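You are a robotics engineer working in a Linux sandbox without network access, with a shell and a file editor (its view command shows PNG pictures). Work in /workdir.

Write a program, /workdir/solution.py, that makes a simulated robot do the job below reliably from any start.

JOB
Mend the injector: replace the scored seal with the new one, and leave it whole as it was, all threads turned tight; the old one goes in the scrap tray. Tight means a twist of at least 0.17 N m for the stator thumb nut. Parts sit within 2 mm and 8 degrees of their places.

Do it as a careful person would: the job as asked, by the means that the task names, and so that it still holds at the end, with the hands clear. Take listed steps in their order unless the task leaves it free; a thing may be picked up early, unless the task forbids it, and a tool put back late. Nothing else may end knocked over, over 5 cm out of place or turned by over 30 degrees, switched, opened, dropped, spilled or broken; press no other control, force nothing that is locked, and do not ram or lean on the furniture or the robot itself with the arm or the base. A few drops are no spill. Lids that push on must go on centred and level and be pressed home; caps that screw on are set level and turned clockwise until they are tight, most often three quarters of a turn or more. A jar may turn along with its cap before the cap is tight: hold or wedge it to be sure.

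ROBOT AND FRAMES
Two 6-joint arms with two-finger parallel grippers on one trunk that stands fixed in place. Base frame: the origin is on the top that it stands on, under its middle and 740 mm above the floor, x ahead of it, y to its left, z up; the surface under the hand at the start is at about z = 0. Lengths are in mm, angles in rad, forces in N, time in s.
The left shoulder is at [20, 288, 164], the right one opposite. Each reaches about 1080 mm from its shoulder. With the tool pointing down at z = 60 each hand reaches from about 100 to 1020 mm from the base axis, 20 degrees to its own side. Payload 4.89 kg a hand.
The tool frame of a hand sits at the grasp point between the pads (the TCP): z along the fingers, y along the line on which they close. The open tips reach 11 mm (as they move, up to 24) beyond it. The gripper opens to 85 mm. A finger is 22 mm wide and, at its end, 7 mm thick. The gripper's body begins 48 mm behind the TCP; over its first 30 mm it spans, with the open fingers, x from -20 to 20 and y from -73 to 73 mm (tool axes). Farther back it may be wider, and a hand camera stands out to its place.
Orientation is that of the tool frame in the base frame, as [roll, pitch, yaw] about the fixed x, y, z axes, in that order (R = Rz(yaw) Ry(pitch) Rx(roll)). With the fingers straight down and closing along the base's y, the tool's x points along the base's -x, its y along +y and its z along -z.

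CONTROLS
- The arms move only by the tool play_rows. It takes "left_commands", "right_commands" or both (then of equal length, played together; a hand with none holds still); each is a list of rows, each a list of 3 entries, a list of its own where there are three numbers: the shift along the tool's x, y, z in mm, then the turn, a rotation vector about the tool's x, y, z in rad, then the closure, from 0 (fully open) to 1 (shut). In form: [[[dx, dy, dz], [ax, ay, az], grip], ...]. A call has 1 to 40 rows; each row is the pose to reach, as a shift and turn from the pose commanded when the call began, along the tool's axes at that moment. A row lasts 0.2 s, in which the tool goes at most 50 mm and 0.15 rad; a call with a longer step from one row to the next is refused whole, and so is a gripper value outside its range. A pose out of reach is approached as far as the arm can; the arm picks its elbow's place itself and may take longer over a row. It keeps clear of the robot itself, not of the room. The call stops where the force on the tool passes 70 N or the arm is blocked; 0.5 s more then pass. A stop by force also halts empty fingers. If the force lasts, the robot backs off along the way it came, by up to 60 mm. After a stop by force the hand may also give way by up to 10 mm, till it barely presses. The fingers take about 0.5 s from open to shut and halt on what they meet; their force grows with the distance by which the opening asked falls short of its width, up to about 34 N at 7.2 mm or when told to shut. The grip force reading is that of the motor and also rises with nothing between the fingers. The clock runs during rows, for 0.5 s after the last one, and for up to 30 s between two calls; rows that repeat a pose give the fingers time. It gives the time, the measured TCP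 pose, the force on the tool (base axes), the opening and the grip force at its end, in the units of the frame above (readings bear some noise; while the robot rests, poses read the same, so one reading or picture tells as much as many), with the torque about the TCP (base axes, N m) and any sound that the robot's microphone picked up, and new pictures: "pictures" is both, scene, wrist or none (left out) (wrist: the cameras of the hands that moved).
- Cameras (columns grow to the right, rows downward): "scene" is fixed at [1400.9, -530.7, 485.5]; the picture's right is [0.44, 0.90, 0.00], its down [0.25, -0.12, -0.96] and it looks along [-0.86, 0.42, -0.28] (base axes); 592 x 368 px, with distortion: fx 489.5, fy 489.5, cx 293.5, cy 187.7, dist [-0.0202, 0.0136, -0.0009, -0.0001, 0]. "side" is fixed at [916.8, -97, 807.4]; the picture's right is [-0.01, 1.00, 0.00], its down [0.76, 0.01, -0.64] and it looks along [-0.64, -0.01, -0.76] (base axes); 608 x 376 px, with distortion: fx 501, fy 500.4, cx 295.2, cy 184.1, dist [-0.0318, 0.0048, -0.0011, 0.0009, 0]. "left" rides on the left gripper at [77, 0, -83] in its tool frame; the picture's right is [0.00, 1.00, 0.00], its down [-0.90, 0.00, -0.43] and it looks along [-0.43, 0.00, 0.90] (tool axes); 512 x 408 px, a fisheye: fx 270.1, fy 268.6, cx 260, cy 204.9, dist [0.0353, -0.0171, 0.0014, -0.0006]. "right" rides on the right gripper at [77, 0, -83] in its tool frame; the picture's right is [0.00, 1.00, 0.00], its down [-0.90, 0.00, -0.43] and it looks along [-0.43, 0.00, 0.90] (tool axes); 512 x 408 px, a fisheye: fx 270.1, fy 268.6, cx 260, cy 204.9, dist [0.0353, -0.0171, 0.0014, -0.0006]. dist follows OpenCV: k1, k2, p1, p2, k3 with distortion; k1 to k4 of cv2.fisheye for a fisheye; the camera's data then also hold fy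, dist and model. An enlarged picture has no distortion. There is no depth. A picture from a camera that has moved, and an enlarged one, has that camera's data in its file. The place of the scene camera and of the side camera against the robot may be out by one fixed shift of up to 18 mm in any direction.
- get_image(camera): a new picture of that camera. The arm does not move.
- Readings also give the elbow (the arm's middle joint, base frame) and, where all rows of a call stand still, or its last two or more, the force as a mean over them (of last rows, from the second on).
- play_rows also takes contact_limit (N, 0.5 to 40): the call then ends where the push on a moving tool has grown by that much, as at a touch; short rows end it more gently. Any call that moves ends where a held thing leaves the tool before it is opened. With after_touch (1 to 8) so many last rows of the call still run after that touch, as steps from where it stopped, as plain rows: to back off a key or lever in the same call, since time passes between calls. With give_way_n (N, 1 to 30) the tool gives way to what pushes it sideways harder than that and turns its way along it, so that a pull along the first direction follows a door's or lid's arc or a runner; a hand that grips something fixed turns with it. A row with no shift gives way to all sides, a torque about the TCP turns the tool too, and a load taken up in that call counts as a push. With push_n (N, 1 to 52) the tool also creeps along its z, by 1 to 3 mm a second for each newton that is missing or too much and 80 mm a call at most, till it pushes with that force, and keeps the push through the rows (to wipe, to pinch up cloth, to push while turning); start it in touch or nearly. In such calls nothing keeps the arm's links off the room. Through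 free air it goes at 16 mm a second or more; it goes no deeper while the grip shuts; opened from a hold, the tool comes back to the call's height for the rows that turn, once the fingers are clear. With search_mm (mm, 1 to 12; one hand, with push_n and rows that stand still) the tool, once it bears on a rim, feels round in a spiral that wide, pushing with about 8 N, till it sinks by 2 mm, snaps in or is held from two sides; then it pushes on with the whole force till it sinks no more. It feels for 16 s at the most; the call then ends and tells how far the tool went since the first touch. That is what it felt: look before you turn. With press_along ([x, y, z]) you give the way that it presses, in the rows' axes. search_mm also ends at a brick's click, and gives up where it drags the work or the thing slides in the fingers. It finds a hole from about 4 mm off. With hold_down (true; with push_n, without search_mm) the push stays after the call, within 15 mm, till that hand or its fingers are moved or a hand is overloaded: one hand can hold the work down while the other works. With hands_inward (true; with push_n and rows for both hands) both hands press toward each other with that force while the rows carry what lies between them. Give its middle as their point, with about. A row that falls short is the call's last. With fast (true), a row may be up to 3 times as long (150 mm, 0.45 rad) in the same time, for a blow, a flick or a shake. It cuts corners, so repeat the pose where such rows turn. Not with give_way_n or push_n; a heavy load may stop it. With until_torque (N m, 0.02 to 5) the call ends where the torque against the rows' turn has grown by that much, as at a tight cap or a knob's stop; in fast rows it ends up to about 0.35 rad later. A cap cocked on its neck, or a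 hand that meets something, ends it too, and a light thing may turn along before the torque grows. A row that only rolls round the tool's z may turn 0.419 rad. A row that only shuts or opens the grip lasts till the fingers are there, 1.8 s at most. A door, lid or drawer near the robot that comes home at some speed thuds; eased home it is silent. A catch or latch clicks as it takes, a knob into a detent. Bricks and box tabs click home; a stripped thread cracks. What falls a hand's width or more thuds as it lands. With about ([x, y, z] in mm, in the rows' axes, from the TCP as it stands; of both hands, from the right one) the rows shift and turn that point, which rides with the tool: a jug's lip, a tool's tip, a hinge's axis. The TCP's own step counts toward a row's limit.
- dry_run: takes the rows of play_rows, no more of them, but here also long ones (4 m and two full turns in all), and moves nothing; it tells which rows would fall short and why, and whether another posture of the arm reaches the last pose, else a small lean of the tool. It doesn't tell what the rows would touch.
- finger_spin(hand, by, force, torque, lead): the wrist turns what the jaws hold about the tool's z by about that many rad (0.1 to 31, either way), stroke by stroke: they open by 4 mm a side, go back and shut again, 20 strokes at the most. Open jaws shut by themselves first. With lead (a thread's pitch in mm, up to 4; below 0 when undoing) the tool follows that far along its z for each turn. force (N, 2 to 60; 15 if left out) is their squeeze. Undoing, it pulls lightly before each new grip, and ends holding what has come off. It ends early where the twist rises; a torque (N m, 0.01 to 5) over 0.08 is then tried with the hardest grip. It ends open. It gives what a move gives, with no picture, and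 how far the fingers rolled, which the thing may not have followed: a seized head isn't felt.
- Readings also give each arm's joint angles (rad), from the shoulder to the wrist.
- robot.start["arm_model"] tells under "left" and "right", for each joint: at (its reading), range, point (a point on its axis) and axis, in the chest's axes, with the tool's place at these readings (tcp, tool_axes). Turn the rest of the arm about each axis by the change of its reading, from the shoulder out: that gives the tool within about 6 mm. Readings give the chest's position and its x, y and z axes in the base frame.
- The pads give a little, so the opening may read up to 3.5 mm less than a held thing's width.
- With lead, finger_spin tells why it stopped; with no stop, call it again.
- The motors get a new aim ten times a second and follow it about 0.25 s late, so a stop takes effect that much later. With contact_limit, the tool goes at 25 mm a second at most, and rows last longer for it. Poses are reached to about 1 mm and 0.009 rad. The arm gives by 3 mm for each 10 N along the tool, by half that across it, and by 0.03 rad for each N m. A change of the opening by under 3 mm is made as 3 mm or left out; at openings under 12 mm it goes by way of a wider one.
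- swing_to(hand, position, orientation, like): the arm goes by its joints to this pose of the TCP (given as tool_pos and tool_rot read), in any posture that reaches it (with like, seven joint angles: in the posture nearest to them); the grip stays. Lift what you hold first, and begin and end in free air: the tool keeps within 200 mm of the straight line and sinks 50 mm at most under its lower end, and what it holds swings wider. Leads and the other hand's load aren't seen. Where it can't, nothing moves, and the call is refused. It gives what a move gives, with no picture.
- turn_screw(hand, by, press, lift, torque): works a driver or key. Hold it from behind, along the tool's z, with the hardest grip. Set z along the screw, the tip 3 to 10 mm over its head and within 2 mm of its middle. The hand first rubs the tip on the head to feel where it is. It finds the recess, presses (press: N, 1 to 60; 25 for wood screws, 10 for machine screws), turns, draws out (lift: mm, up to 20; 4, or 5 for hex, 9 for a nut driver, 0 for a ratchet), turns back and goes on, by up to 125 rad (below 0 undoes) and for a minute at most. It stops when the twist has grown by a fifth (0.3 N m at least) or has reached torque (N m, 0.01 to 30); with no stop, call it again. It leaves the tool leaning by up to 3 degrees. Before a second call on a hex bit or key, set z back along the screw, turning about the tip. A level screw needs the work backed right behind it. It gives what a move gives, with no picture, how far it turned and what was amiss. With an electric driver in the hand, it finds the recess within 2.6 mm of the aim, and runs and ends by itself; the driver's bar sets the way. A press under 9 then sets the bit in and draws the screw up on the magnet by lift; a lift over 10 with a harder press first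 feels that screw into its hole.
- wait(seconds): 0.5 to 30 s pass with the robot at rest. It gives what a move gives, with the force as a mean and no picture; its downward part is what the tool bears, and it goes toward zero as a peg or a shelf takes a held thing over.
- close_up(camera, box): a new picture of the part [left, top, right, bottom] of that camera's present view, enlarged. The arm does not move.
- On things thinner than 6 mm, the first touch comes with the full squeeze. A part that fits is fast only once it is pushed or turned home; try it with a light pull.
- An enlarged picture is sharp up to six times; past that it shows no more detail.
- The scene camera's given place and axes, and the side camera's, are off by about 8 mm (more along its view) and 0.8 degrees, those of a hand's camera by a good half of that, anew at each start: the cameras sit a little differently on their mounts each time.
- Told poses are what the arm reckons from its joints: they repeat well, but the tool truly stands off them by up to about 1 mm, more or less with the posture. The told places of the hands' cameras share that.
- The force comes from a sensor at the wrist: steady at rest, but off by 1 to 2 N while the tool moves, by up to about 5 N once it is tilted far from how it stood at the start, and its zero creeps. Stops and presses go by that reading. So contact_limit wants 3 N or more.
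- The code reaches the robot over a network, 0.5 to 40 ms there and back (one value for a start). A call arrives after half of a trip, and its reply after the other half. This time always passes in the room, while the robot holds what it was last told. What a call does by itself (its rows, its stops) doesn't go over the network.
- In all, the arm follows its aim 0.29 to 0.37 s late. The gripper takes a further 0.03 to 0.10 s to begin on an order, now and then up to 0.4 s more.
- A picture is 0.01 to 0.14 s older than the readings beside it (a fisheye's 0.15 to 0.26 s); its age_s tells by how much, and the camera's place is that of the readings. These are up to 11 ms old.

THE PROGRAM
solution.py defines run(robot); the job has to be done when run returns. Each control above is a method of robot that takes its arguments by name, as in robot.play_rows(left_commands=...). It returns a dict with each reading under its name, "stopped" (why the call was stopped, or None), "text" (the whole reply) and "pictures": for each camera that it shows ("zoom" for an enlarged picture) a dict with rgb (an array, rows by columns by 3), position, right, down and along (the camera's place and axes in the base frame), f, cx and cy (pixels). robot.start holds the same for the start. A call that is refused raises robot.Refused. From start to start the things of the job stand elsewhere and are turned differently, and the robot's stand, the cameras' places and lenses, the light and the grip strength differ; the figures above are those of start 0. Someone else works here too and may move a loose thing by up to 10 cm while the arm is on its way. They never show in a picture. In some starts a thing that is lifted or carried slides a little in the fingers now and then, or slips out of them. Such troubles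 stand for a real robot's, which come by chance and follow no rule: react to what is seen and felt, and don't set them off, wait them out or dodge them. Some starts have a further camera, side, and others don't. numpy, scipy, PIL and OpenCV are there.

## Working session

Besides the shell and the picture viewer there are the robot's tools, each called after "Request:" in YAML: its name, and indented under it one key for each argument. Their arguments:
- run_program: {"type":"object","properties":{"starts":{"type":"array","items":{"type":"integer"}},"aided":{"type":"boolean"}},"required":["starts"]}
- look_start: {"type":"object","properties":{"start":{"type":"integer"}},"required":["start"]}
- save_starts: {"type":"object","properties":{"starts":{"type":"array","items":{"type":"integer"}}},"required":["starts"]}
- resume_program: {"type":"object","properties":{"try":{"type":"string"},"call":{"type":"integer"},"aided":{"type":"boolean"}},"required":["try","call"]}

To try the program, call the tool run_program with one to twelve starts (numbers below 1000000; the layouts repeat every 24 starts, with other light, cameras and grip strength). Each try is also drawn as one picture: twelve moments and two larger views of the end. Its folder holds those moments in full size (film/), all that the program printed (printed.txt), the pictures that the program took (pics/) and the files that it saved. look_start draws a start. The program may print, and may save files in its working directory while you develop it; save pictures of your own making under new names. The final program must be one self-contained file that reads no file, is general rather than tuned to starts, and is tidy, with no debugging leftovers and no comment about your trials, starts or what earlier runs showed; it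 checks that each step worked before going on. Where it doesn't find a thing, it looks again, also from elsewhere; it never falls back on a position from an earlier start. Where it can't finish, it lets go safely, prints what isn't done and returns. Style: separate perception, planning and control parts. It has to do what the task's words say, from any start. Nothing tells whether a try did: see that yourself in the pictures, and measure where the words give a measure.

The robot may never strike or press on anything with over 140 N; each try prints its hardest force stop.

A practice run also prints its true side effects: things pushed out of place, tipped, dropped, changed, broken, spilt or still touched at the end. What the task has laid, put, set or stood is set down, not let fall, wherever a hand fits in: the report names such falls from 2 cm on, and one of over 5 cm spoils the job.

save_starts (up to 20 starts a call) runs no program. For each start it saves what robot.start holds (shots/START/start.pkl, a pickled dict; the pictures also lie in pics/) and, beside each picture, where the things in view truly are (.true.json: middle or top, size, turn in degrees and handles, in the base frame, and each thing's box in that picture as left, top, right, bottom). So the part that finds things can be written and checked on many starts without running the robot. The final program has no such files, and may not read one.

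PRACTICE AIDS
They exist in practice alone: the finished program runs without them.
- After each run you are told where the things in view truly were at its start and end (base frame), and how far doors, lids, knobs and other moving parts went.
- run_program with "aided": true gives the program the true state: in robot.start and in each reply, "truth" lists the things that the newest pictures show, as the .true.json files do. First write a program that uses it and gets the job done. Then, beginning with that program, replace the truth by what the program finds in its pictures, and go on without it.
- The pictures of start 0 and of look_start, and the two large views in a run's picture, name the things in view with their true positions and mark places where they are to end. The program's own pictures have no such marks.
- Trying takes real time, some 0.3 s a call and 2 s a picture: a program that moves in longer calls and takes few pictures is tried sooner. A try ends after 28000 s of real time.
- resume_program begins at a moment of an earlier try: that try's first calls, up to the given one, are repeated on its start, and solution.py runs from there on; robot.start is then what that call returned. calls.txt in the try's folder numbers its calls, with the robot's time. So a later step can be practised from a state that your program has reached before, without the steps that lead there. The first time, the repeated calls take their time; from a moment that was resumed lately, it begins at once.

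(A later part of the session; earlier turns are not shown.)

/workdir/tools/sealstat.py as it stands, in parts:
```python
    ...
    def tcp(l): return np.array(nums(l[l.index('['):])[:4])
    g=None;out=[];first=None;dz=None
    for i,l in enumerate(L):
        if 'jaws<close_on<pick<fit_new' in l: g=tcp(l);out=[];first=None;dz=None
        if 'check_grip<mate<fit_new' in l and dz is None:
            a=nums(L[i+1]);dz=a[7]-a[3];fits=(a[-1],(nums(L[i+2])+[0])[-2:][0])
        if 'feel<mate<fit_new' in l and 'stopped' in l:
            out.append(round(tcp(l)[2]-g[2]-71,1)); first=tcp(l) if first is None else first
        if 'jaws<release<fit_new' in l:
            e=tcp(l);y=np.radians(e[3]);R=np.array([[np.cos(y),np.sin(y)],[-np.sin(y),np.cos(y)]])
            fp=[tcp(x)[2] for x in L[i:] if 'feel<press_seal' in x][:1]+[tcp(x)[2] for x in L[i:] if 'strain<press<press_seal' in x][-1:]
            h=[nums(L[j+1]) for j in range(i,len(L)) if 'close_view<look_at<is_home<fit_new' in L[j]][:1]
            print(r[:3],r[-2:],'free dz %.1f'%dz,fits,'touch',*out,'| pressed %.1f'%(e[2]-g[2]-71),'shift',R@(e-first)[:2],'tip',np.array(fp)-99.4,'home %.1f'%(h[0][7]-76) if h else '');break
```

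Request:
run_program:
  starts: [57,58,59,60,61,62,63,64,65,66,67,68]

```text
start 57: the program ran to its end; ended at 850 s after 384 calls; force stops 0; side effects: none; picture: runs/027_start57/film.png
truly, at the start (base frame, mm): new seal middle [54.0, -96.0, 4.0], turned -16.0 degrees; valve stator middle [198.0, 124.0, 81.0], turned -121.0 degrees; stator thumb nut middle [224.0, 109.0, 99.0], turned -121.0 degrees; stator thumb nut middle [199.0, 154.0, 99.0], turned -121.0 degrees; stator thumb nut middle [172.0, 110.0, 99.0], turned -121.0 degrees; scrap top [303.0, 318.0, 4.0], turned -121.0 degrees; leaflet middle [419.0, 103.0, 133.0], turned -116.0 degrees; amber bottle middle [738.0, 267.0, 50.0], turned -130.0 degrees; scrap tray middle [303.0, 318.0, 13.0], turned -121.0 degrees
truly, at the end (base frame, mm): new seal middle [198.0, 124.0, 71.0], turned -1.0 degrees; valve stator middle [198.0, 123.0, 81.0], turned -121.0 degrees; stator thumb nut middle [224.0, 108.0, 99.0], turned 33.0 degrees; stator thumb nut middle [199.0, 154.0, 99.0], turned 30.0 degrees; stator thumb nut middle [172.0, 110.0, 99.0], turned 41.0 degrees; scored seal middle [307.0, 320.0, 8.0], turned 92.0 degrees; scrap top [303.0, 318.0, 4.0], turned -121.0 degrees; injector body middle [198.0, 124.0, 49.0], turned -121.0 degrees; leaflet middle [419.0, 103.0, 133.0], turned -116.0 degrees; scrap tray middle [303.0, 318.0, 13.0], turned -121.0 degrees
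[120] Trying again: stopped in row 10 (right hand): the held thing left the tool; the commanded pose is now the measured one.
[380] The injector is mended, and the old seal is in the scrap tray.
[384] real 1259 cpu 16

start 58: the program ran to its end; ended at 802 s after 366 calls; force stops 0; side effects: none; picture: runs/027_start58/film.png
truly, at the start (base frame, mm): new seal middle [97.0, 236.0, 4.0], turned 91.0 degrees; valve stator middle [143.0, 52.0, 81.0], turned 90.0 degrees; stator thumb nut middle [113.0, 52.0, 99.0], turned 90.0 degrees; stator thumb nut middle [158.0, 26.0, 99.0], turned 90.0 degrees; stator thumb nut middle [158.0, 78.0, 99.0], turned 90.0 degrees; scrap top [153.0, -168.0, 4.0], turned 90.0 degrees
truly, at the end (base frame, mm): new seal middle [143.0, 52.0, 71.0], turned 90.0 degrees; valve stator middle [142.0, 51.0, 81.0], turned 91.0 degrees; stator thumb nut middle [113.0, 52.0, 99.0], turned -127.0 degrees; stator thumb nut middle [158.0, 26.0, 99.0], turned -103.0 degrees; stator thumb nut middle [157.0, 78.0, 99.0], turned -116.0 degrees; scored seal middle [156.0, -163.0, 8.0], turned 81.0 degrees; scrap top [153.0, -168.0, 4.0], turned 90.0 degrees; injector body middle [143.0, 52.0, 49.0], turned 90.0 degrees; scrap tray middle [153.0, -168.0, 13.0], turned 90.0 degrees; leaflet middle [-193.0, 13.0, 133.0], turned 95.0 degrees
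[362] The injector is mended, and the old seal is in the scrap tray.
[366] real 1146 cpu 14

start 59: the program ran to its end; ended at 827 s after 373 calls; force stops 0; side effects: none; picture: runs/027_start59/film.png
truly, at the start (base frame, mm): new seal middle [145.0, 48.0, 4.0], turned 121.0 degrees; valve stator middle [174.0, 180.0, 81.0], turned -124.0 degrees; stator thumb nut middle [199.0, 163.0, 99.0], turned -124.0 degrees; stator thumb nut middle [176.0, 209.0, 99.0], turned -124.0 degrees; stator thumb nut middle [147.0, 167.0, 99.0], turned -124.0 degrees; scrap top [290.0, 367.0, 4.0], turned -124.0 degrees; leaflet middle [443.0, 125.0, 133.0], turned -114.0 degrees; amber bottle middle [722.0, 289.0, 50.0], turned -133.0 degrees; scrap tray middle [290.0, 367.0, 13.0], turned -124.0 degrees
truly, at the end (base frame, mm): new seal middle [174.0, 179.0, 71.0], turned 115.0 degrees; valve stator middle [174.0, 179.0, 81.0], turned -124.0 degrees; stator thumb nut middle [199.0, 162.0, 99.0], turned 31.0 degrees; stator thumb nut middle [176.0, 209.0, 99.0], turned 9.0 degrees; stator thumb nut middle [147.0, 166.0, 99.0], turned 22.0 degrees; scored seal middle [295.0, 368.0, 8.0], turned -116.0 degrees; scrap top [290.0, 367.0, 4.0], turned -124.0 degrees; injector body middle [174.0, 179.0, 49.0], turned -125.0 degrees; leaflet middle [443.0, 125.0, 133.0], turned -114.0 degrees; scrap tray middle [290.0, 367.0, 13.0], turned -124.0 degrees
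[369] The injector is mended, and the old seal is in the scrap tray.
[373] real 1194 cpu 14

start 60: the program ran to its end; ended at 963 s after 477 calls; force stops 0; side effects: none; picture: runs/027_start60/film.png
truly, at the start (base frame, mm): new seal middle [52.0, 154.0, 4.0], turned 98.0 degrees; valve stator middle [189.0, 170.0, 81.0], turned -127.0 degrees; stator thumb nut middle [213.0, 152.0, 99.0], turned -127.0 degrees; stator thumb nut middle [193.0, 200.0, 99.0], turned -127.0 degrees; stator thumb nut middle [162.0, 158.0, 99.0], turned -127.0 degrees; scrap top [313.0, 352.0, 4.0], turned -127.0 degrees; scrap tray middle [313.0, 352.0, 13.0], turned -127.0 degrees
truly, at the end (base frame, mm): new seal middle [189.0, 170.0, 71.0], turned -127.0 degrees; valve stator middle [190.0, 170.0, 81.0], turned -127.0 degrees; stator thumb nut middle [213.0, 152.0, 99.0], turned 40.0 degrees; stator thumb nut middle [193.0, 200.0, 99.0], turned 17.0 degrees; stator thumb nut middle [161.0, 158.0, 99.0], turned 38.0 degrees; scored seal middle [315.0, 347.0, 8.0], turned -129.0 degrees; scrap top [313.0, 352.0, 4.0], turned -127.0 degrees; injector body middle [189.0, 170.0, 49.0], turned -127.0 degrees; leaflet middle [464.0, 78.0, 133.0], turned -125.0 degrees; scrap tray middle [313.0, 352.0, 13.0], turned -127.0 degrees
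[171] Trying again: the new seal isn't between the fingers.
[473] The injector is mended, and the old seal is in the scrap tray.
[477] real 1380 cpu 20

start 61: the program ran to its end; ended at 843 s after 380 calls; force stops 0; side effects: none; picture: runs/027_start61/film.png
truly, at the start (base frame, mm): new seal middle [75.0, 120.0, 4.0], turned -106.0 degrees; valve stator middle [156.0, 50.0, 81.0], turned 56.0 degrees; stator thumb nut middle [131.0, 67.0, 99.0], turned 56.0 degrees; stator thumb nut middle [154.0, 20.0, 99.0], turned 56.0 degrees; stator thumb nut middle [183.0, 63.0, 99.0], turned 56.0 degrees; scrap top [41.0, -138.0, 4.0], turned 56.0 degrees
truly, at the end (base frame, mm): new seal middle [156.0, 50.0, 71.0], turned -64.0 degrees; valve stator middle [156.0, 50.0, 81.0], turned 56.0 degrees; stator thumb nut middle [131.0, 67.0, 99.0], turned -160.0 degrees; stator thumb nut middle [154.0, 20.0, 99.0], turned -154.0 degrees; stator thumb nut middle [183.0, 63.0, 99.0], turned -143.0 degrees; scored seal middle [46.0, -136.0, 8.0], turned 63.0 degrees; scrap top [41.0, -138.0, 4.0], turned 56.0 degrees; injector body middle [156.0, 50.0, 49.0], turned 56.0 degrees; scrap tray middle [41.0, -138.0, 13.0], turned 56.0 degrees; leaflet middle [-143.0, 108.0, 133.0], turned 60.0 degrees
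[376] The injector is mended, and the old seal is in the scrap tray.
[380] real 1232 cpu 14

start 62: the program ran to its end; ended at 850 s after 386 calls; force stops 0; side effects: none; picture: runs/027_start62/film.png
truly, at the start (base frame, mm): new seal middle [234.0, -304.0, 4.0], turned -135.0 degrees; valve stator middle [265.0, -145.0, 81.0], turned -91.0 degrees; stator thumb nut middle [295.0, -145.0, 99.0], turned -91.0 degrees; stator thumb nut middle [251.0, -118.0, 99.0], turned -91.0 degrees; stator thumb nut middle [250.0, -170.0, 99.0], turned -91.0 degrees; scrap top [259.0, 76.0, 4.0], turned -91.0 degrees; leaflet middle [548.0, -273.0, 133.0], turned -98.0 degrees; lint free wipes box middle [646.0, -602.0, 35.0], turned -84.0 degrees; amber bottle middle [663.0, 248.0, 50.0], turned -100.0 degrees; chemical jar middle [501.0, -894.0, 43.0], turned 6.0 degrees; amber bottle middle [631.0, -887.0, 88.0], turned -10.0 degrees; injector body middle [265.0, -145.0, 49.0], turned -91.0 degrees
truly, at the end (base frame, mm): new seal middle [264.0, -145.0, 71.0], turned 149.0 degrees; valve stator middle [264.0, -144.0, 81.0], turned -91.0 degrees; stator thumb nut middle [294.0, -145.0, 99.0], turned 76.0 degrees; stator thumb nut middle [250.0, -118.0, 99.0], turned 74.0 degrees; stator thumb nut middle [249.0, -170.0, 99.0], turned 80.0 degrees; scored seal middle [258.0, 71.0, 8.0], turned -91.0 degrees; scrap top [259.0, 76.0, 4.0], turned -91.0 degrees; injector body middle [264.0, -144.0, 49.0], turned -91.0 degrees; leaflet middle [548.0, -273.0, 133.0], turned -98.0 degrees; scrap tray middle [259.0, 76.0, 13.0], turned -91.0 degrees
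[382] The injector is mended, and the old seal is in the scrap tray.
[386] real 1251 cpu 13

start 63: the program ran to its end; ended at 806 s after 369 calls; force stops 0; side effects: none; picture: runs/027_start63/film.png
truly, at the start (base frame, mm): new seal middle [171.0, 306.0, 4.0], turned -156.0 degrees; valve stator middle [138.0, 63.0, 81.0], turned 86.0 degrees; stator thumb nut middle [108.0, 65.0, 99.0], turned 86.0 degrees; stator thumb nut middle [151.0, 36.0, 99.0], turned 86.0 degrees; stator thumb nut middle [155.0, 88.0, 99.0], turned 86.0 degrees; scrap top [132.0, -157.0, 4.0], turned 86.0 degrees; injector body middle [138.0, 63.0, 49.0], turned 86.0 degrees
truly, at the end (base frame, mm): new seal middle [138.0, 63.0, 71.0], turned -154.0 degrees; valve stator middle [138.0, 63.0, 81.0], turned 86.0 degrees; stator thumb nut middle [108.0, 65.0, 99.0], turned -132.0 degrees; stator thumb nut middle [151.0, 36.0, 99.0], turned -119.0 degrees; stator thumb nut middle [154.0, 88.0, 99.0], turned -104.0 degrees; scored seal middle [134.0, -153.0, 8.0], turned -42.0 degrees; scrap top [132.0, -157.0, 4.0], turned 86.0 degrees; injector body middle [138.0, 63.0, 49.0], turned 86.0 degrees; scrap tray middle [132.0, -157.0, 13.0], turned 86.0 degrees; leaflet middle [-189.0, -34.0, 133.0], turned 81.0 degrees
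[365] The injector is mended, and the old seal is in the scrap tray.
[369] real 1155 cpu 13

start 64: the program ran to its end; ended at 825 s after 394 calls; force stops 0; side effects: none; picture: runs/027_start64/film.png
truly, at the start (base frame, mm): new seal middle [97.0, 190.0, 4.0], turned -131.0 degrees; valve stator middle [136.0, 45.0, 81.0], turned 89.0 degrees; stator thumb nut middle [106.0, 45.0, 99.0], turned 89.0 degrees; stator thumb nut middle [151.0, 19.0, 99.0], turned 89.0 degrees; stator thumb nut middle [152.0, 71.0, 99.0], turned 89.0 degrees; scrap top [144.0, -175.0, 4.0], turned 89.0 degrees
truly, at the end (base frame, mm): new seal middle [136.0, 45.0, 71.0], turned -151.0 degrees; valve stator middle [136.0, 44.0, 81.0], turned 89.0 degrees; stator thumb nut middle [106.0, 45.0, 99.0], turned -126.0 degrees; stator thumb nut middle [151.0, 18.0, 99.0], turned -117.0 degrees; stator thumb nut middle [152.0, 70.0, 99.0], turned -103.0 degrees; scored seal middle [146.0, -179.0, 8.0], turned -50.0 degrees; scrap top [143.0, -175.0, 4.0], turned 89.0 degrees; injector body middle [136.0, 45.0, 49.0], turned 89.0 degrees; leaflet middle [-160.0, 141.0, 133.0], turned 88.0 degrees; scrap tray middle [143.0, -175.0, 13.0], turned 89.0 degrees
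[128] Trying again: the right hand didn't get there: stopped in row 8 (right hand): the held thing left the tool; the commanded pose is now the measured one.
[390] The injector is mended, and the old seal is in the scrap tray.
[394] real 1220 cpu 15

start 65: the program ran to its end; ended at 789 s after 372 calls; force stops 0; side effects: none; picture: runs/027_start65/film.png
truly, at the start (base frame, mm): new seal middle [359.0, -243.0, 4.0], turned 135.0 degrees; valve stator middle [245.0, -137.0, 81.0], turned -58.0 degrees; stator thumb nut middle [271.0, -121.0, 99.0], turned -58.0 degrees; stator thumb nut middle [219.0, -123.0, 99.0], turned -58.0 degrees; stator thumb nut middle [246.0, -167.0, 99.0], turned -58.0 degrees; scrap top [119.0, 44.0, 4.0], turned -58.0 degrees; leaflet middle [551.0, -17.0, 133.0], turned -68.0 degrees; injector body middle [245.0, -137.0, 49.0], turned -58.0 degrees; scrap tray middle [119.0, 44.0, 13.0], turned -58.0 degrees
truly, at the end (base frame, mm): new seal middle [245.0, -137.0, 71.0], turned 62.0 degrees; valve stator middle [245.0, -138.0, 81.0], turned -58.0 degrees; stator thumb nut middle [271.0, -121.0, 99.0], turned 105.0 degrees; stator thumb nut middle [219.0, -123.0, 99.0], turned 108.0 degrees; stator thumb nut middle [246.0, -167.0, 99.0], turned 100.0 degrees; scored seal middle [125.0, 44.0, 8.0], turned -47.0 degrees; scrap top [119.0, 44.0, 4.0], turned -58.0 degrees; injector body middle [245.0, -137.0, 49.0], turned -58.0 degrees; scrap tray middle [119.0, 44.0, 13.0], turned -58.0 degrees; leaflet middle [551.0, -17.0, 133.0], turned -68.0 degrees
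[368] The injector is mended, and the old seal is in the scrap tray.
[372] real 1188 cpu 14

start 66: the program ran to its end; ended at 871 s after 414 calls; force stops 0; side effects: none; picture: runs/027_start66/film.png
truly, at the start (base frame, mm): new seal middle [210.0, 168.0, 4.0], turned 124.0 degrees; valve stator middle [156.0, 20.0, 81.0], turned 80.0 degrees; stator thumb nut middle [126.0, 25.0, 99.0], turned 80.0 degrees; stator thumb nut middle [166.0, -8.0, 99.0], turned 80.0 degrees; stator thumb nut middle [175.0, 43.0, 99.0], turned 80.0 degrees; scrap top [129.0, -198.0, 4.0], turned 80.0 degrees
truly, at the end (base frame, mm): new seal middle [156.0, 20.0, 71.0], turned -159.0 degrees; valve stator middle [155.0, 21.0, 81.0], turned 80.0 degrees; stator thumb nut middle [126.0, 25.0, 99.0], turned -138.0 degrees; stator thumb nut middle [166.0, -8.0, 99.0], turned -127.0 degrees; stator thumb nut middle [175.0, 43.0, 99.0], turned -120.0 degrees; scored seal middle [135.0, -195.0, 8.0], turned -51.0 degrees; scrap top [129.0, -198.0, 4.0], turned 80.0 degrees; injector body middle [155.0, 20.0, 49.0], turned 80.0 degrees; scrap tray middle [129.0, -198.0, 13.0], turned 80.0 degrees; leaflet middle [-173.0, 44.0, 133.0], turned 85.0 degrees
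[176] Trying again: the new seal isn't between the fingers.
[410] The injector is mended, and the old seal is in the scrap tray.
[414] real 1229 cpu 15

start 67: the program ran to its end; ended at 834 s after 381 calls; force stops 0; side effects: none; picture: runs/027_start67/film.png
truly, at the start (base frame, mm): new seal middle [8.0, 194.0, 4.0], turned 31.0 degrees; valve stator middle [164.0, 184.0, 81.0], turned -123.0 degrees; stator thumb nut middle [189.0, 168.0, 99.0], turned -123.0 degrees; stator thumb nut middle [165.0, 214.0, 99.0], turned -123.0 degrees; stator thumb nut middle [137.0, 170.0, 99.0], turned -123.0 degrees; scrap top [275.0, 374.0, 4.0], turned -123.0 degrees; leaflet middle [445.0, 89.0, 133.0], turned -137.0 degrees; scrap tray middle [275.0, 374.0, 13.0], turned -123.0 degrees; injector body middle [164.0, 184.0, 49.0], turned -123.0 degrees
truly, at the end (base frame, mm): new seal middle [164.0, 184.0, 71.0], turned -3.0 degrees; valve stator middle [164.0, 184.0, 81.0], turned -123.0 degrees; stator thumb nut middle [189.0, 167.0, 99.0], turned 36.0 degrees; stator thumb nut middle [165.0, 214.0, 99.0], turned -1.0 degrees; stator thumb nut middle [137.0, 170.0, 99.0], turned 29.0 degrees; scored seal middle [278.0, 378.0, 8.0], turned -116.0 degrees; scrap top [275.0, 374.0, 4.0], turned -123.0 degrees; injector body middle [164.0, 184.0, 49.0], turned -123.0 degrees; leaflet middle [445.0, 89.0, 133.0], turned -137.0 degrees; scrap tray middle [275.0, 374.0, 13.0], turned -123.0 degrees
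[377] The injector is mended, and the old seal is in the scrap tray.
[381] real 1203 cpu 13

start 68: the program ran to its end; ended at 833 s after 392 calls; force stops 0; side effects: none; picture: runs/027_start68/film.png
truly, at the start (base frame, mm): new seal middle [397.0, -155.0, 4.0], turned -135.0 degrees; valve stator middle [279.0, -122.0, 81.0], turned -84.0 degrees; stator thumb nut middle [309.0, -119.0, 99.0], turned -84.0 degrees; stator thumb nut middle [261.0, -98.0, 99.0], turned -84.0 degrees; stator thumb nut middle [267.0, -150.0, 99.0], turned -84.0 degrees; scrap top [246.0, 95.0, 4.0], turned -84.0 degrees; leaflet middle [617.0, 8.0, 133.0], turned -88.0 degrees; amber bottle middle [624.0, 317.0, 50.0], turned -93.0 degrees; lint free wipes box middle [715.0, -528.0, 35.0], turned -77.0 degrees
truly, at the end (base frame, mm): new seal middle [279.0, -123.0, 71.0], turned -84.0 degrees; valve stator middle [279.0, -123.0, 81.0], turned -84.0 degrees; stator thumb nut middle [309.0, -120.0, 99.0], turned 74.0 degrees; stator thumb nut middle [261.0, -99.0, 99.0], turned 76.0 degrees; stator thumb nut middle [267.0, -150.0, 99.0], turned 49.0 degrees; scored seal middle [247.0, 99.0, 8.0], turned -82.0 degrees; scrap top [246.0, 95.0, 4.0], turned -84.0 degrees; injector body middle [279.0, -123.0, 49.0], turned -84.0 degrees; scrap tray middle [246.0, 95.0, 13.0], turned -84.0 degrees; leaflet middle [617.0, 8.0, 133.0], turned -88.0 degrees
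[164] Trying again: the new seal isn't between the fingers.
[388] The injector is mended, and the old seal is in the scrap tray.
[392] real 1214 cpu 15
```

```bash
cd /workdir; tools/lg 027_start64 120 142 190; echo; tools/lg 027_start57 118 130 190
```

```text
#121 325 r move<travel<close_on<pull_off<remove_stator [133.7, 44.6, 179.7] -1 F [-1.0, -1.1, 0.4] Tz 0.01 w 43.2 0.0
#122 326 r move<settle<close_on<pull_off<remove_stator [133.7, 44.4, 142.2] -1 F [-0.1, -1.3, 0.6] Tz 0.01 w 43.2 0.0
#123 328 r feel<close_on<pull_off<remove_stator [134.0, 44.7, 110.3] -1 F [-0.4, -1.4, 1.3] Tz 0.02 w 43.2 0.0
#124 330 r jaws<close_on<pull_off<remove_stator [133.9, 44.6, 110.5] -1 F [-0.6, -1.2, 2.5] Tz -0.01 w 34.0 42.3
#125 334 r feel<lift<pull_off<remove_stator [133.8, 44.3, 152.1] -1 F [-0.5, -0.8, -4.8] Tz 0.0 w 34.0 42.6
#126 336 r move<withdraw<lift<pull_off<remove_stator [133.9, 44.3, 180.2] -1 F [-0.7, -1.4, -5.0] Tz 0.01 w 34.0 43.2
#128 339 r move<travel<lower<set_aside<remove_stator [278.1, 160.6, 179.8] -8 F [-0.7, -1.1, 0.3] Tz 0.01 w 23.2 0.2 heard: thud | stopped in row 8 (right hand): the held thing left the tool
Trying again: the right hand didn't get there: stopped in row 8 (right hand): the held thing left the tool; the commanded pose is now the measured one.
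#129 340 r strain<let_go<recover [278.1, 160.6, 179.8] -8 F [-0.5, -1.4, 0.8] Tz 0.01 w 23.2 0.0
#130 341 r jaws<release<let_go<recover [278.1, 160.6, 179.7] -8 F [-0.6, -1.4, 0.6] Tz 0.0 w 43.2 0.0
#131 342 r feel<let_go<recover [278.1, 160.6, 179.7] -8 F [-0.7, -1.1, 0.4] Tz 0.01 w 43.2 0.1
#133 344 r move<travel<look_at<sight_injector<retrieve<recover [91.3, 50.2, 180.2] -8 F [-0.6, 0.0, 0.1] Tz 0.01 w 43.2 0.1
#134 close_up close_view<look_at<sight_injector<retrieve<recover
   measure BODY_MARKS guess [136.04  44.67   1.56] 0.0 -> [135.66  44.98   1.56   0.  ] [0. 0.] fit 0.97
#136 347 r move<travel<look_at<views_around<stator_lie<examine<locate<retrieve<recover [305.6, 159.4, 199.7] -3 F [-0.4, -0.4, 0.5] Tz 0.01 w 43.2 0.0
#137 close_up close_view<look_at<views_around<stator_lie<examine<locate<retrieve<recover
   measure STATOR_MARKS guess [280.54 160.28   1.44] 38.0 -> [287.74 166.18   1.44  37.28] [ 2. -5.] fit 1.00
#139 350 r move<travel<look_at<sight_injector<pull_off<scrap_old_seal [90.5, 47.2, 179.8] -3 F [-0.6, -0.8, 0.3] Tz 0.01 w 43.2 0.0
#140 close_up close_view<look_at<sight_injector<pull_off<scrap_old_seal
   measure BODY_MARKS guess [135.66  44.98   1.56] 0.0 -> [136.16  44.85   1.56   0.  ] [0. 0.] fit 0.98
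#142 352 r move<travel<close_on<pull_off<scrap_old_seal [133.6, 45.2, 180.0] -1 F [-1.1, -0.4, 0.7] Tz 0.01 w 43.2 0.1

#118 327 r feel<close_on<pull_off<remove_stator [196.3, 123.7, 110.1] 29 F [0.2, 0.0, 0.4] Tz 0.01 w 43.7 0.1
#119 328 r jaws<close_on<pull_off<remove_stator [196.3, 123.6, 110.2] 28 F [0.0, 1.2, 0.2] Tz 0.02 w 33.6 34.1
#120 330 r feel<lift<pull_off<remove_stator [196.4, 123.5, 128.4] 28 F [0.3, 0.3, -0.1] Tz -0.01 w 23.5 0.0 stopped in row 10 (right hand): the held thing left the tool; the commanded pose i
Trying again: stopped in row 10 (right hand): the held thing left the tool; the commanded pose is now the measured one.
#121 332 r strain<let_go<recover [196.4, 123.5, 128.5] 28 F [0.4, 0.6, 0.0] Tz 0.0 w 23.5 0.0
#122 333 r jaws<release<let_go<recover [196.4, 123.5, 128.4] 28 F [0.0, 0.5, -0.1] Tz 0.0 w 43.7 0.1
#123 336 r feel<let_go<recover [196.2, 123.4, 179.9] 28 F [0.1, 0.4, 0.0] Tz 0.01 w 43.7 0.0
#125 337 r move<travel<look_at<sight_injector<retrieve<recover [158.6, 102.7, 180.3] 29 F [0.9, 0.7, 0.1] Tz 0.01 w 43.7 0.1
#126 close_up close_view<look_at<sight_injector<retrieve<recover
   measure BODY_MARKS guess [198.25 124.54   4.17] 0.0 -> [198.55 123.87   4.17   0.  ] [0. 0.] fit 0.67
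#128 339 r move<travel<look_at<views_around<stator_lie<examine<locate<retrieve<recover [223.4, 125.9, 200.1] 2 F [0.5, 0.2, 0.3] Tz 0.01 w 43.7 0.0
#129 close_up close_view<look_at<views_around<stator_lie<examine<locate<retrieve<recover
   measure STATOR_MARKS guess [198.53 124.66   4.17] 38.0 -> [196.52 132.03   4.84  75.05] [-668.  440.] fit 0.11
   measure STATOR_MARKS guess [198.53 124.66   4.17] 57.6 -> [207.14 123.32   4.04  96.34] [ 48. -83.] fit 0.22
   measure STATOR_MARKS guess [198.53 124.66   4.17] 77.2 -> [197.49 124.7    4.17  99.24] [-3. -2.] fit 0.99
```

```bash
cd /workdir && for s in 57 58 59 61 62 63 68; do echo == $s; grep -E "(mate|press|press_seal)<fit_new_seal" runs/027_start$s/log.txt | grep -E "feel|strain" | sed -E 's/<fit_new_seal//; s/ Tz.* w / w /' | cut -c1-150 | awk '{printf "%s\n",$0}' | sed -E 's/^#[0-9]+ [0-9]+ . //; s/\[[-0-9.]+, [-0-9.]+, ([-0-9.]+)\]/\1/g; s/stopped in.*line/STOP/' | cut -c1-90 | tr '\n' ';' | sed 's/strain<press/s/g; s/stopped in row[^;]*/STOP/g'; echo; done
```

```text
== 57
feel<mate 93.6 -31 F 1.3 w 31.9 30.9 STOP;s 93.6 -31 F 7.7 w 31.9 31.5 ;s 93.4 -31 F 14.5 w 31.9 31.8 ;s 93.4 -31 F 0.4 w 31.9 31.6 ;feel<press_seal 101.6 -31 F 0.8 w 0.0 24.8 STOP;s<press_seal 101.5 -31 F 7.5 w 0.0 25.0 ;s<press_seal 100.5 -31 F 13.4 w 0.0 25.0 ;s<press_seal 99.1 -31 F 16.8 w 0.0 25.3 ;s<press_seal 99.0 -31 F 22.1 w 0.0 24.9 ;s<press_seal 98.9 -31 F 28.9 w 0.0 25.2 ;s<press_seal 98.8 -31 F 36.0 w 0.0 24.7 ;s<press_seal 98.8 -31 F 43.2 w 0.0 24.7 ;s<press_seal 99.3 -31 F 3.2 w 0.0 25.1 ;
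== 58
feel<mate 93.1 -0 F 0.2 w 32.0 31.7 STOP;s 93.1 -0 F 7.9 w 32.0 30.9 ;s 91.7 -0 F 12.0 w 32.0 31.8 ;s 91.7 -0 F 0.4 w 32.0 31.8 ;feel<press_seal 101.1 0 F 0.2 w 0.0 29.0 STOP;s<press_seal 100.9 -0 F 4.5 w 0.0 26.2 ;s<press_seal 99.6 0 F 10.4 w 0.0 26.1 ;s<press_seal 99.5 0 F 17.7 w 0.0 26.0 ;s<press_seal 99.3 0 F 25.4 w 0.0 25.6 ;s<press_seal 99.3 0 F 30.8 w 0.0 25.7 ;s<press_seal 99.2 0 F 38.0 w 0.0 26.5 ;s<press_seal 99.2 0 F 45.7 w 0.0 25.8 ;s<press_seal 99.7 0 F 0.7 w 0.0 25.8 ;
== 59
feel<mate 94.2 26 F 0.9 w 31.9 29.1 STOP;s 94.2 26 F 7.6 w 31.9 29.1 ;s 93.2 26 F 12.2 w 31.9 29.2 ;s 93.2 26 F 0.3 w 31.9 29.1 ;feel<press_seal 101.5 26 F 1.1 w 0.0 22.7 STOP;s<press_seal 101.3 26 F 4.9 w 0.0 22.9 ;s<press_seal 100.2 26 F 9.8 w 0.0 22.9 ;s<press_seal 99.5 26 F 13.7 w 0.0 23.3 ;s<press_seal 99.3 26 F 20.8 w 0.0 22.7 ;s<press_seal 99.2 26 F 28.5 w 0.0 22.5 ;s<press_seal 99.2 26 F 33.8 w 0.0 22.6 ;s<press_seal 99.1 26 F 41.0 w 0.0 22.7 ;s<press_seal 99.1 26 F 46.8 w 0.0 23.4 ;s<press_seal 99.7 26 F 0.2 w 0.0 22.7 ;
== 61
feel<mate 93.4 26 F 0.2 w 31.9 40.2 STOP;s 93.4 26 F 6.0 w 31.9 40.6 ;s 92.4 26 F 12.4 w 31.9 40.4 ;s 92.4 26 F 1.1 w 31.9 40.5 ;feel<press_seal 100.9 26 F 0.9 w 0.0 35.6 STOP;s<press_seal 100.7 26 F 7.7 w 0.0 35.6 ;s<press_seal 99.3 26 F 11.3 w 0.0 36.8 ;s<press_seal 99.2 26 F 18.8 w 0.0 35.7 ;s<press_seal 99.0 26 F 25.6 w 0.0 36.1 ;s<press_seal 99.0 26 F 33.9 w 0.0 36.3 ;s<press_seal 98.9 26 F 41.8 w 0.0 35.6 ;s<press_seal 98.9 26 F 48.7 w 0.0 36.2 ;s<press_seal 99.4 26 F 3.3 w 0.0 35.6 ;
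== 62
feel<mate 93.8 179 F 0.5 w 32.0 37.0 STOP;s 93.7 179 F 5.2 w 32.0 36.1 ;s 92.7 179 F 12.0 w 32.0 37.4 ;s 92.7 179 F 0.5 w 32.0 36.9 ;feel<press_seal 100.9 179 F 0.8 w 0.0 30.2 STOP;s<press_seal 100.8 179 F 6.7 w 0.0 30.8 ;s<press_seal 99.5 179 F 11.0 w 0.0 31.4 ;s<press_seal 99.4 179 F 15.3 w 0.0 30.8 ;s<press_seal 99.2 179 F 22.7 w 0.0 30.2 ;s<press_seal 99.2 179 F 30.0 w 0.0 31.0 ;s<press_seal 99.1 179 F 37.0 w 0.0 31.0 ;s<press_seal 99.1 179 F 43.1 w 0.0 31.0 ;s<press_seal 99.4 179 F 2.0 w 0.0 31.1 ;
== 63
feel<mate 94.1 -64 F 0.7 w 31.9 36.0 STOP;s 94.1 -64 F 8.3 w 31.9 35.5 ;s 93.2 -64 F 12.0 w 31.9 35.8 ;s 93.2 -64 F -0.3 w 31.9 35.5 ;feel<press_seal 101.0 -64 F 1.2 w 0.0 31.2 STOP;s<press_seal 100.7 -64 F 8.2 w 0.0 30.9 ;s<press_seal 99.1 -64 F 10.7 w 0.0 31.2 ;s<press_seal 99.0 -65 F 16.8 w 0.0 30.5 ;s<press_seal 98.8 -64 F 23.0 w 0.0 30.4 ;s<press_seal 98.6 -64 F 31.1 w 0.0 30.3 ;s<press_seal 98.6 -64 F 38.1 w 0.0 30.9 ;s<press_seal 98.2 -64 F 45.7 w 0.0 30.6 ;s<press_seal 98.8 -64 F 2.8 w 0.0 31.1 ;
== 68
feel<mate 94.1 -174 F 1.5 w 32.0 38.6 STOP;s 93.8 -174 F 8.4 w 32.0 38.5 ;s 92.7 -174 F 12.0 w 32.0 38.4 ;s 92.7 -174 F 0.8 w 32.0 38.6 ;feel<press_seal 101.5 -174 F 1.3 w 0.0 32.6 STOP;s<press_seal 100.6 -174 F 6.8 w 0.0 33.0 ;s<press_seal 99.2 -174 F 10.4 w 0.0 32.9 ;s<press_seal 99.0 -174 F 16.7 w 0.0 32.9 ;s<press_seal 98.9 -174 F 24.8 w 0.0 33.0 ;s<press_seal 98.9 -174 F 32.5 w 0.0 32.7 ;s<press_seal 98.8 -174 F 40.5 w 0.0 33.2 ;s<press_seal 98.8 -174 F 48.4 w 0.0 33.2 ;s<press_seal 99.2 -174 F 2.8 w 0.0 32.6 ;
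```

View /workdir/runs/027_start64/film.png

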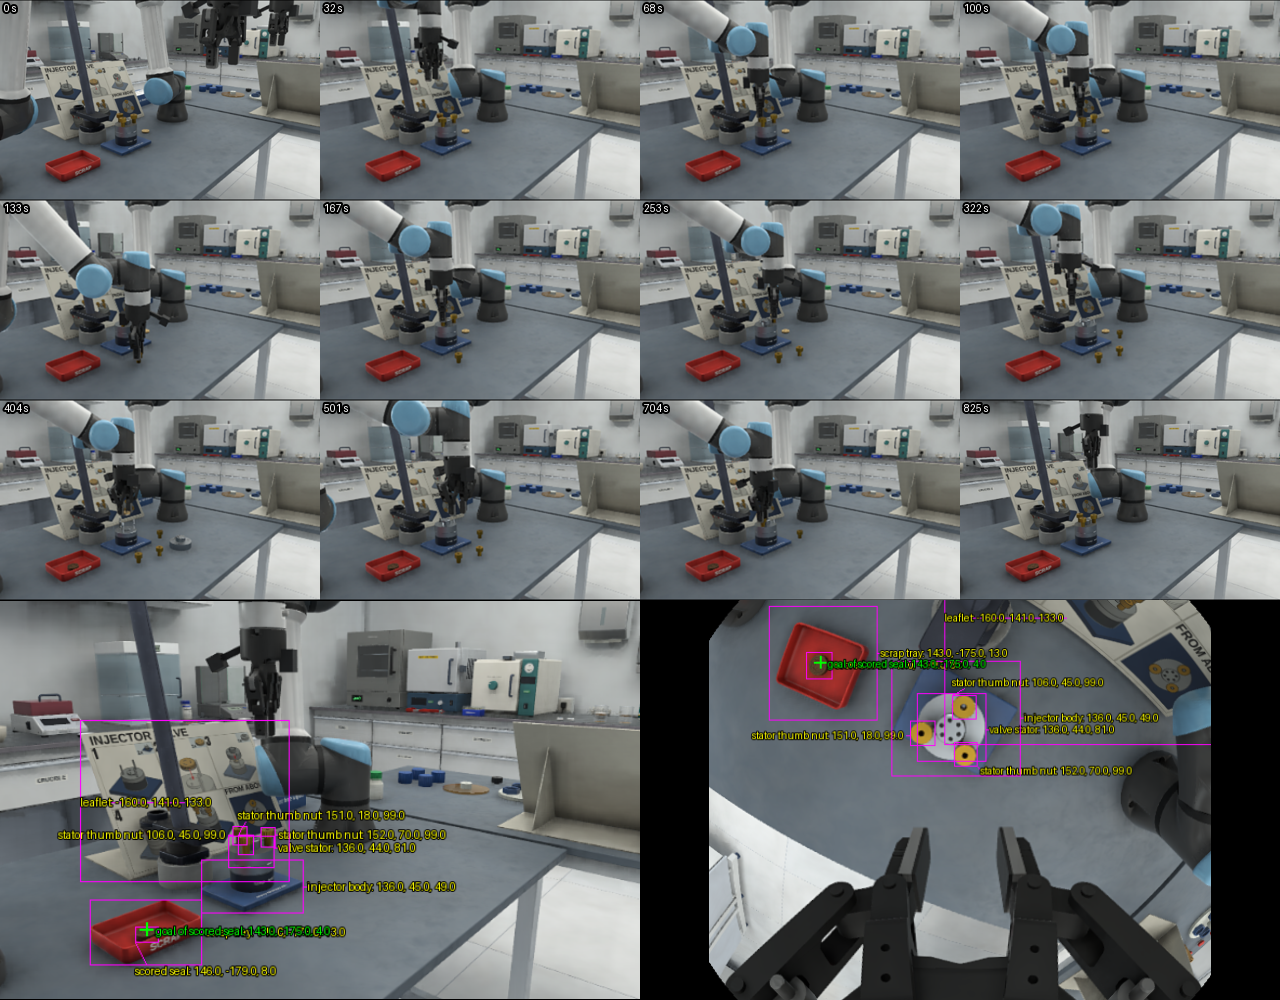

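```bash
cd /workdir && tools/lg 027_start60 165 275 150 | grep -vE "close_up|get_image" | sed -E 's/<retrieve<recover//; s/ Tz.* w / w /' | cut -c1-150 | head -110
```

```text
   measure GROOVE_MARKS guess [ 49.58 151.27   4.05] 9.0 -> [ 50.99 153.94   3.8    9.  ] [0. 0.] fit 1.00
#167 396 l move<travel<close_on<pick<fit_new_seal [48.7, 153.0, 180.0] -172 F [-0.2, -0.4, -0.4] w 42.0 0.1
#168 398 l move<settle<close_on<pick<fit_new_seal [48.3, 153.6, 66.1] -172 F [-0.2, -0.3, 1.1] w 42.0 0.1
#169 401 l feel<close_on<pick<fit_new_seal [48.7, 153.4, 24.6] -172 F [0.0, -1.2, 0.7] w 42.0 0.1
#170 402 l jaws<close_on<pick<fit_new_seal [48.7, 153.4, 24.6] -172 F [-0.1, -1.2, 1.0] w 21.9 0.1
#171 403 l jaws<close_on<pick<fit_new_seal [48.7, 153.4, 24.6] -172 F [-0.2, -1.2, 0.8] w 42.0 0.0
Trying again: the new seal isn't between the fingers.
#172 404 l strain<let_go<recover [48.7, 153.4, 24.5] -172 F [-0.1, -1.3, 0.7] w 42.0 0.2
#173 411 l feel<let_go<recover [48.4, 153.4, 180.4] -172 F [-0.5, -1.4, -0.6] w 42.0 0.0
#175 413 l move<travel<look_at<sight_injector [233.1, 175.8, 179.9] -172 F [-0.5, -0.4, 0.1] w 42.0 0.0
   measure BODY_MARKS guess [188.15 169.99   4.06] 0.0 -> [188.41 169.68   4.06   0.  ] [0. 0.] fit 0.97
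#178 416 l move<travel<look_at<views_around<small_part_lie<examine<locate [38.3, 132.6, 200.3] -121 F [0.0, -0.5, -0.2] w 42
#181 421 l move<travel<look_at<views_around<small_part_lie<examine<locate [39.3, 173.3, 200.0] 125 F [0.5, -1.6, -0.4] w 42.0 
#182 422 l move<travel<look_at<views_around<small_part_lie<examine<locate [39.1, 175.5, 199.8] 118 F [0.5, -1.2, 0.3] w 42.0 0
#185 424 l move<travel<search<locate [51.3, 153.4, 340.3] 118 F [0.2, -0.7, -0.5] w 42.0 0.1
#187 427 r move<make_room<make_way<locate [548.6, -282.6, 604.9] -36 F [0.0, 0.4, -1.0] w 85.2 0.1
#189 431 l move<travel<look_at<views_around<small_part_lie<examine<locate [-6.5, 203.2, 207.9] -130 F [0.0, -0.7, 0.1] w 42.0
#190 432 l move<travel<look_at<views_around<small_part_lie<examine<locate [-9.9, 206.9, 200.5] -124 F [0.5, -0.4, -0.3] w 42.
#193 436 l move<travel<look_at<views_around<small_part_lie<examine<locate [-7.0, 247.4, 200.2] 122 F [-0.1, -1.5, 0.0] w 42.0
#194 438 l move<travel<look_at<views_around<small_part_lie<examine<locate [-7.5, 250.0, 200.1] 116 F [-0.5, -1.0, 0.6] w 42.
#197 442 l move<travel<look_at<views_around<small_part_lie<examine<locate [26.1, 226.7, 199.4] 2 F [-1.0, -0.6, 0.3] w 42.0 0
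#198 443 l move<travel<look_at<views_around<small_part_lie<examine<locate [28.6, 225.5, 199.9] -5 F [-0.4, -0.3, -0.3] w 42.0
   fit_shape blob [  3.81 227.52   4.  ] -> [  5.06 226.77   4.75] [-0.18  0.25  0.95] 0.9737005410618237
   measure GROOVE_MARKS guess [  4.24 227.88   3.8 ] 9.0 -> [  4.85 226.13   3.79   9.29] [ 2. 14.] fit 1.00
   measure GROOVE_MARKS guess [  4.24 227.88   3.8 ] 9.0 -> [  4.79 226.55   3.78   8.38] [-4. -1.] fit 1.00
   measure GROOVE_MARKS guess [  4.24 227.88   3.8 ] 9.0 -> [  5.96 226.73   3.79   9.73] [ -9. -19.] fit 1.00
#201 447 l move<travel<close_on<seize [3.0, 224.2, 180.5] 49 F [0.0, -0.7, 0.7] w 42.0 0.0
#202 449 l move<settle<close_on<seize [2.8, 224.6, 66.3] 49 F [-0.5, -0.4, 0.7] w 42.0 0.1
#203 452 l feel<close_on<seize [2.8, 224.3, 26.1] 49 F [0.2, -0.9, 0.6] w 42.0 0.1
#204 453 l jaws<close_on<seize [2.8, 224.3, 26.1] 49 F [0.2, -0.6, 1.0] w 32.0 35.4
#205 458 l feel<lift<seize [3.2, 224.1, 65.6] 49 F [0.2, -0.5, 0.7] w 32.0 35.5
#206 460 l move<withdraw<lift<seize [2.7, 224.5, 180.5] 49 F [-1.0, -0.4, 0.5] w 32.0 35.9
#208 463 l move<travel<lower<set_aside [-39.4, 156.3, 180.3] 98 F [-1.1, -0.4, 1.5] w 32.0 35.4
#209 465 l move<lower<set_aside [-39.8, 157.1, 57.2] 98 F [-0.6, -0.7, 1.3] w 32.0 35.6
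#210 469 l feel<lower<set_aside [-39.9, 157.1, 26.0] 98 F [-0.7, -1.1, 2.3] w 32.0 35.6 stopped in row 18 (left hand): the f
#211 470 l jaws<release<lower<set_aside [-40.0, 157.1, 26.0] 98 F [-0.7, -0.6, 1.7] w 42.0 0.0
#212 472 l move<withdraw<lower<set_aside [-39.9, 157.0, 180.4] 98 F [-0.8, -0.7, 0.6] w 42.0 0.1
#214 476 l move<travel<look_at<views_around<small_part_lie<examine<locate [-58.5, 145.1, 199.1] -149 F [-0.1, -0.5, -0.2] w 42
#215 478 l move<travel<look_at<views_around<small_part_lie<examine<locate [-59.6, 144.6, 200.1] -142 F [-0.1, -0.5, -0.1] w 4
#218 482 l move<travel<look_at<views_around<small_part_lie<examine<locate [-44.1, 182.9, 200.0] 105 F [-0.6, -1.0, -0.4] w 42.
#219 483 l move<travel<look_at<views_around<small_part_lie<examine<locate [-42.9, 184.8, 200.0] 98 F [-0.6, -1.4, 0.0] w 42.0 
#222 487 l move<travel<look_at<views_around<small_part_lie<examine<locate [-18.4, 152.4, 199.6] -16 F [-0.5, 0.2, 0.1] w 42.0
#223 488 l move<travel<look_at<views_around<small_part_lie<examine<locate [-17.2, 150.8, 199.7] -22 F [0.1, -0.6, -0.8] w 42.
   fit_shape blob [-40.06 160.33   4.  ] -> [-40.56 160.83   5.5 ] [-0.26  0.13 -0.96] 0.9758455100438614
   measure GROOVE_MARKS guess [-39.39 160.24   4.63] 9.8 -> [-40.75 160.6    4.63   8.55] [-6.  7.] fit 0.97
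   measure GROOVE_MARKS guess [-39.39 160.24   4.63] 9.8 -> [-40.74 161.25   4.63   9.32] [15. 11.] fit 0.96
   measure GROOVE_MARKS guess [-39.39 160.24   4.63] 9.8 -> [-40.52 160.72   4.63   9.38] [-1. -5.] fit 0.96
#226 491 l move<travel<look_at<sight<pick<fit_new_seal [-82.6, 178.5, 179.7] -22 F [0.7, -1.2, -0.1] w 42.0 0.1
   measure GROOVE_MARKS guess [-40.77 160.82   4.63] 9.0 -> [-40.74 160.61   4.63   9.  ] [0. 0.] fit 1.00
#229 493 l move<travel<close_on<pick<fit_new_seal [-38.2, 160.1, 180.0] -5 F [-0.8, -0.7, -0.1] w 42.0 0.0
#230 494 l move<settle<close_on<pick<fit_new_seal [-38.4, 160.2, 66.3] -5 F [-0.3, -0.3, 0.2] w 42.0 0.0
#231 497 l feel<close_on<pick<fit_new_seal [-38.6, 160.3, 24.5] -5 F [0.2, -0.8, 0.1] w 42.0 0.1
#232 498 l jaws<close_on<pick<fit_new_seal [-38.6, 160.3, 24.6] -5 F [0.1, -0.9, 0.3] w 32.0 34.5
#233 500 l move<withdraw<pick<fit_new_seal [-38.4, 160.2, 179.7] -5 F [0.3, 0.0, -0.8] w 32.0 35.0
#235 504 l move<travel<look_at<sight_injector<fit_new_seal [182.9, 125.1, 179.8] 83 F [-0.5, -0.7, -0.1] w 32.0 34.6
   measure BODY_MARKS guess [188.41 169.68   4.06] 0.0 -> [187.83 169.84   4.06   0.  ] [0. 0.] fit 0.96
#238 506 l move<travel<mate<fit_new_seal [187.7, 172.5, 179.8] 83 F [-0.4, -1.0, -0.6] w 32.0 34.7
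#239 507 l move<mate<fit_new_seal [188.0, 172.3, 142.6] 83 F [-0.1, -0.4, 0.3] w 32.0 34.4
   measure GROOVE_MARKS guess [187.69 169.86   6.16] 127.0 -> [187.82 170.85   6.16 127.14] [-1.  1.] fit 0.92
   measure GROOVE_MARKS guess [187.69 169.86   6.16] 127.0 -> [187.81 170.74   6.16 126.99] [0. 0.] fit 0.92
#241 509 l move<settle<mate<fit_new_seal [188.6, 171.5, 142.6] 83 F [-0.2, -0.4, 0.0] w 32.0 34.8
#242 510 l move<settle<mate<fit_new_seal [187.6, 170.9, 142.5] 83 F [-0.3, -0.2, -0.1] w 32.0 34.3
#243 511 l move<settle<mate<fit_new_seal [187.6, 170.9, 142.5] 83 F [-0.4, 0.0, -0.2] w 32.0 34.5
#244 517 l feel<mate<fit_new_seal [188.5, 171.6, 94.0] 83 F [0.4, -0.6, 0.2] w 32.0 35.1 stopped in row 27 (left hand): the force on the tool 
#245 519 l strain<press<fit_new_seal [188.6, 171.5, 94.0] 83 F [-1.4, 0.9, 9.0] w 32.0 34.7
#246 520 l strain<press<fit_new_seal [188.7, 171.2, 92.2] 83 F [-0.1, -1.6, 10.9] w 32.0 34.6
#247 522 l strain<press<fit_new_seal [188.6, 171.3, 92.2] 83 F [1.9, -3.5, -0.3] w 32.0 34.4
#248 523 l jaws<release<fit_new_seal [188.0, 172.3, 92.2] 83 F [-0.1, -0.6, 0.1] w 42.0 0.0
#249 524 l move<withdraw<fit_new_seal [188.2, 172.0, 179.9] 83 F [0.0, -1.3, -0.5] w 42.0 0.2
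#251 526 l move<travel<press_seal<fit_new_seal [187.8, 170.5, 179.8] 83 F [-0.1, 0.1, 0.5] w 42.0 0.1
#252 527 l jaws<press_seal<fit_new_seal [187.8, 170.5, 179.7] 83 F [-0.1, -0.1, 0.5] w 0.0 31.2
#253 528 l move<settle<press_seal<fit_new_seal [187.4, 169.8, 126.4] 83 F [0.6, -0.4, 1.0] w 0.0 31.2
#254 532 l feel<press_seal<fit_new_seal [188.0, 170.2, 99.8] 83 F [-0.2, -1.4, 1.4] w 0.0 31.0 stopped in row 16 (left hand): the force on the 
#255 534 l strain<press<press_seal<fit_new_seal [187.9, 170.2, 99.5] 83 F [-2.6, 1.3, 8.3] w 0.0 29.0
#256 535 l strain<press<press_seal<fit_new_seal [187.9, 170.2, 99.3] 83 F [-4.2, 2.2, 15.1] w 0.0 28.8
#257 537 l strain<press<press_seal<fit_new_seal [187.8, 170.1, 99.1] 83 F [-2.2, 3.6, 22.9] w 0.0 28.8
#258 538 l strain<press<press_seal<fit_new_seal [187.8, 170.1, 99.0] 83 F [-4.3, 5.2, 31.9] w 0.0 28.7
#259 540 l strain<press<press_seal<fit_new_seal [187.8, 170.2, 99.0] 83 F [-4.7, 3.9, 39.8] w 0.0 28.9
#260 542 l strain<press<press_seal<fit_new_seal [187.7, 170.1, 98.7] 83 F [-4.5, 2.2, 47.5] w 0.0 28.9
#261 545 l strain<press<press_seal<fit_new_seal [186.5, 172.1, 99.3] 83 F [0.7, -2.2, 3.3] w 0.0 29.0
#262 547 l move<withdraw<press_seal<fit_new_seal [185.6, 171.7, 180.1] 83 F [-0.3, -1.4, -0.6] w 0.0 31.7
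#263 548 l jaws<press_seal<fit_new_seal [185.6, 171.7, 180.1] 83 F [-0.1, -1.1, -0.7] w 42.3 0.1
#265 549 l move<travel<look_at<is_home<fit_new_seal [188.0, 170.4, 179.8] 83 F [-0.5, -0.3, 0.2] w 42.3 0.0
#266 550 l move<look_at<is_home<fit_new_seal [188.0, 170.2, 155.6] 83 F [0.4, -0.7, 0.0] w 42.3 0.0
   measure GROOVE_MARKS guess [187.83 169.84   4.06] 76.0 -> [188.5  169.73   4.06  75.76] [1. 2.] fit 0.93
#269 554 l move<travel<look_at<sight<pick<fit_stator [174.3, -144.5, 180.1] 83 F [0.7, 0.1, 0.5] w 42.3 0.1
   measure STATOR_MARKS guess [180.18 -99.85   4.11] 38.0 -> [ 180.07 -100.04    4.11   38.  ] [0. 0.] fit 1.00
#272 556 l move<travel<close_on<pick<fit_stator [179.7, -97.6, 180.3] 85 F [-0.4, -0.7, -0.1] w 42.3 0.1
#273 557 l move<settle<close_on<pick<fit_stator [180.3, -96.9, 66.3] 85 F [-0.2, -0.8, 0.7] w 42.3 0.0
#274 559 l move<settle<close_on<pick<fit_stator [180.3, -96.8, 66.4] 85 F [-0.3, -1.0, 0.7] w 42.3 0.1
#275 560 l move<settle<close_on<pick<fit_stator [180.0, -98.3, 66.4] 85 F [-0.2, -0.6, 0.5] w 42.3 0.1
```

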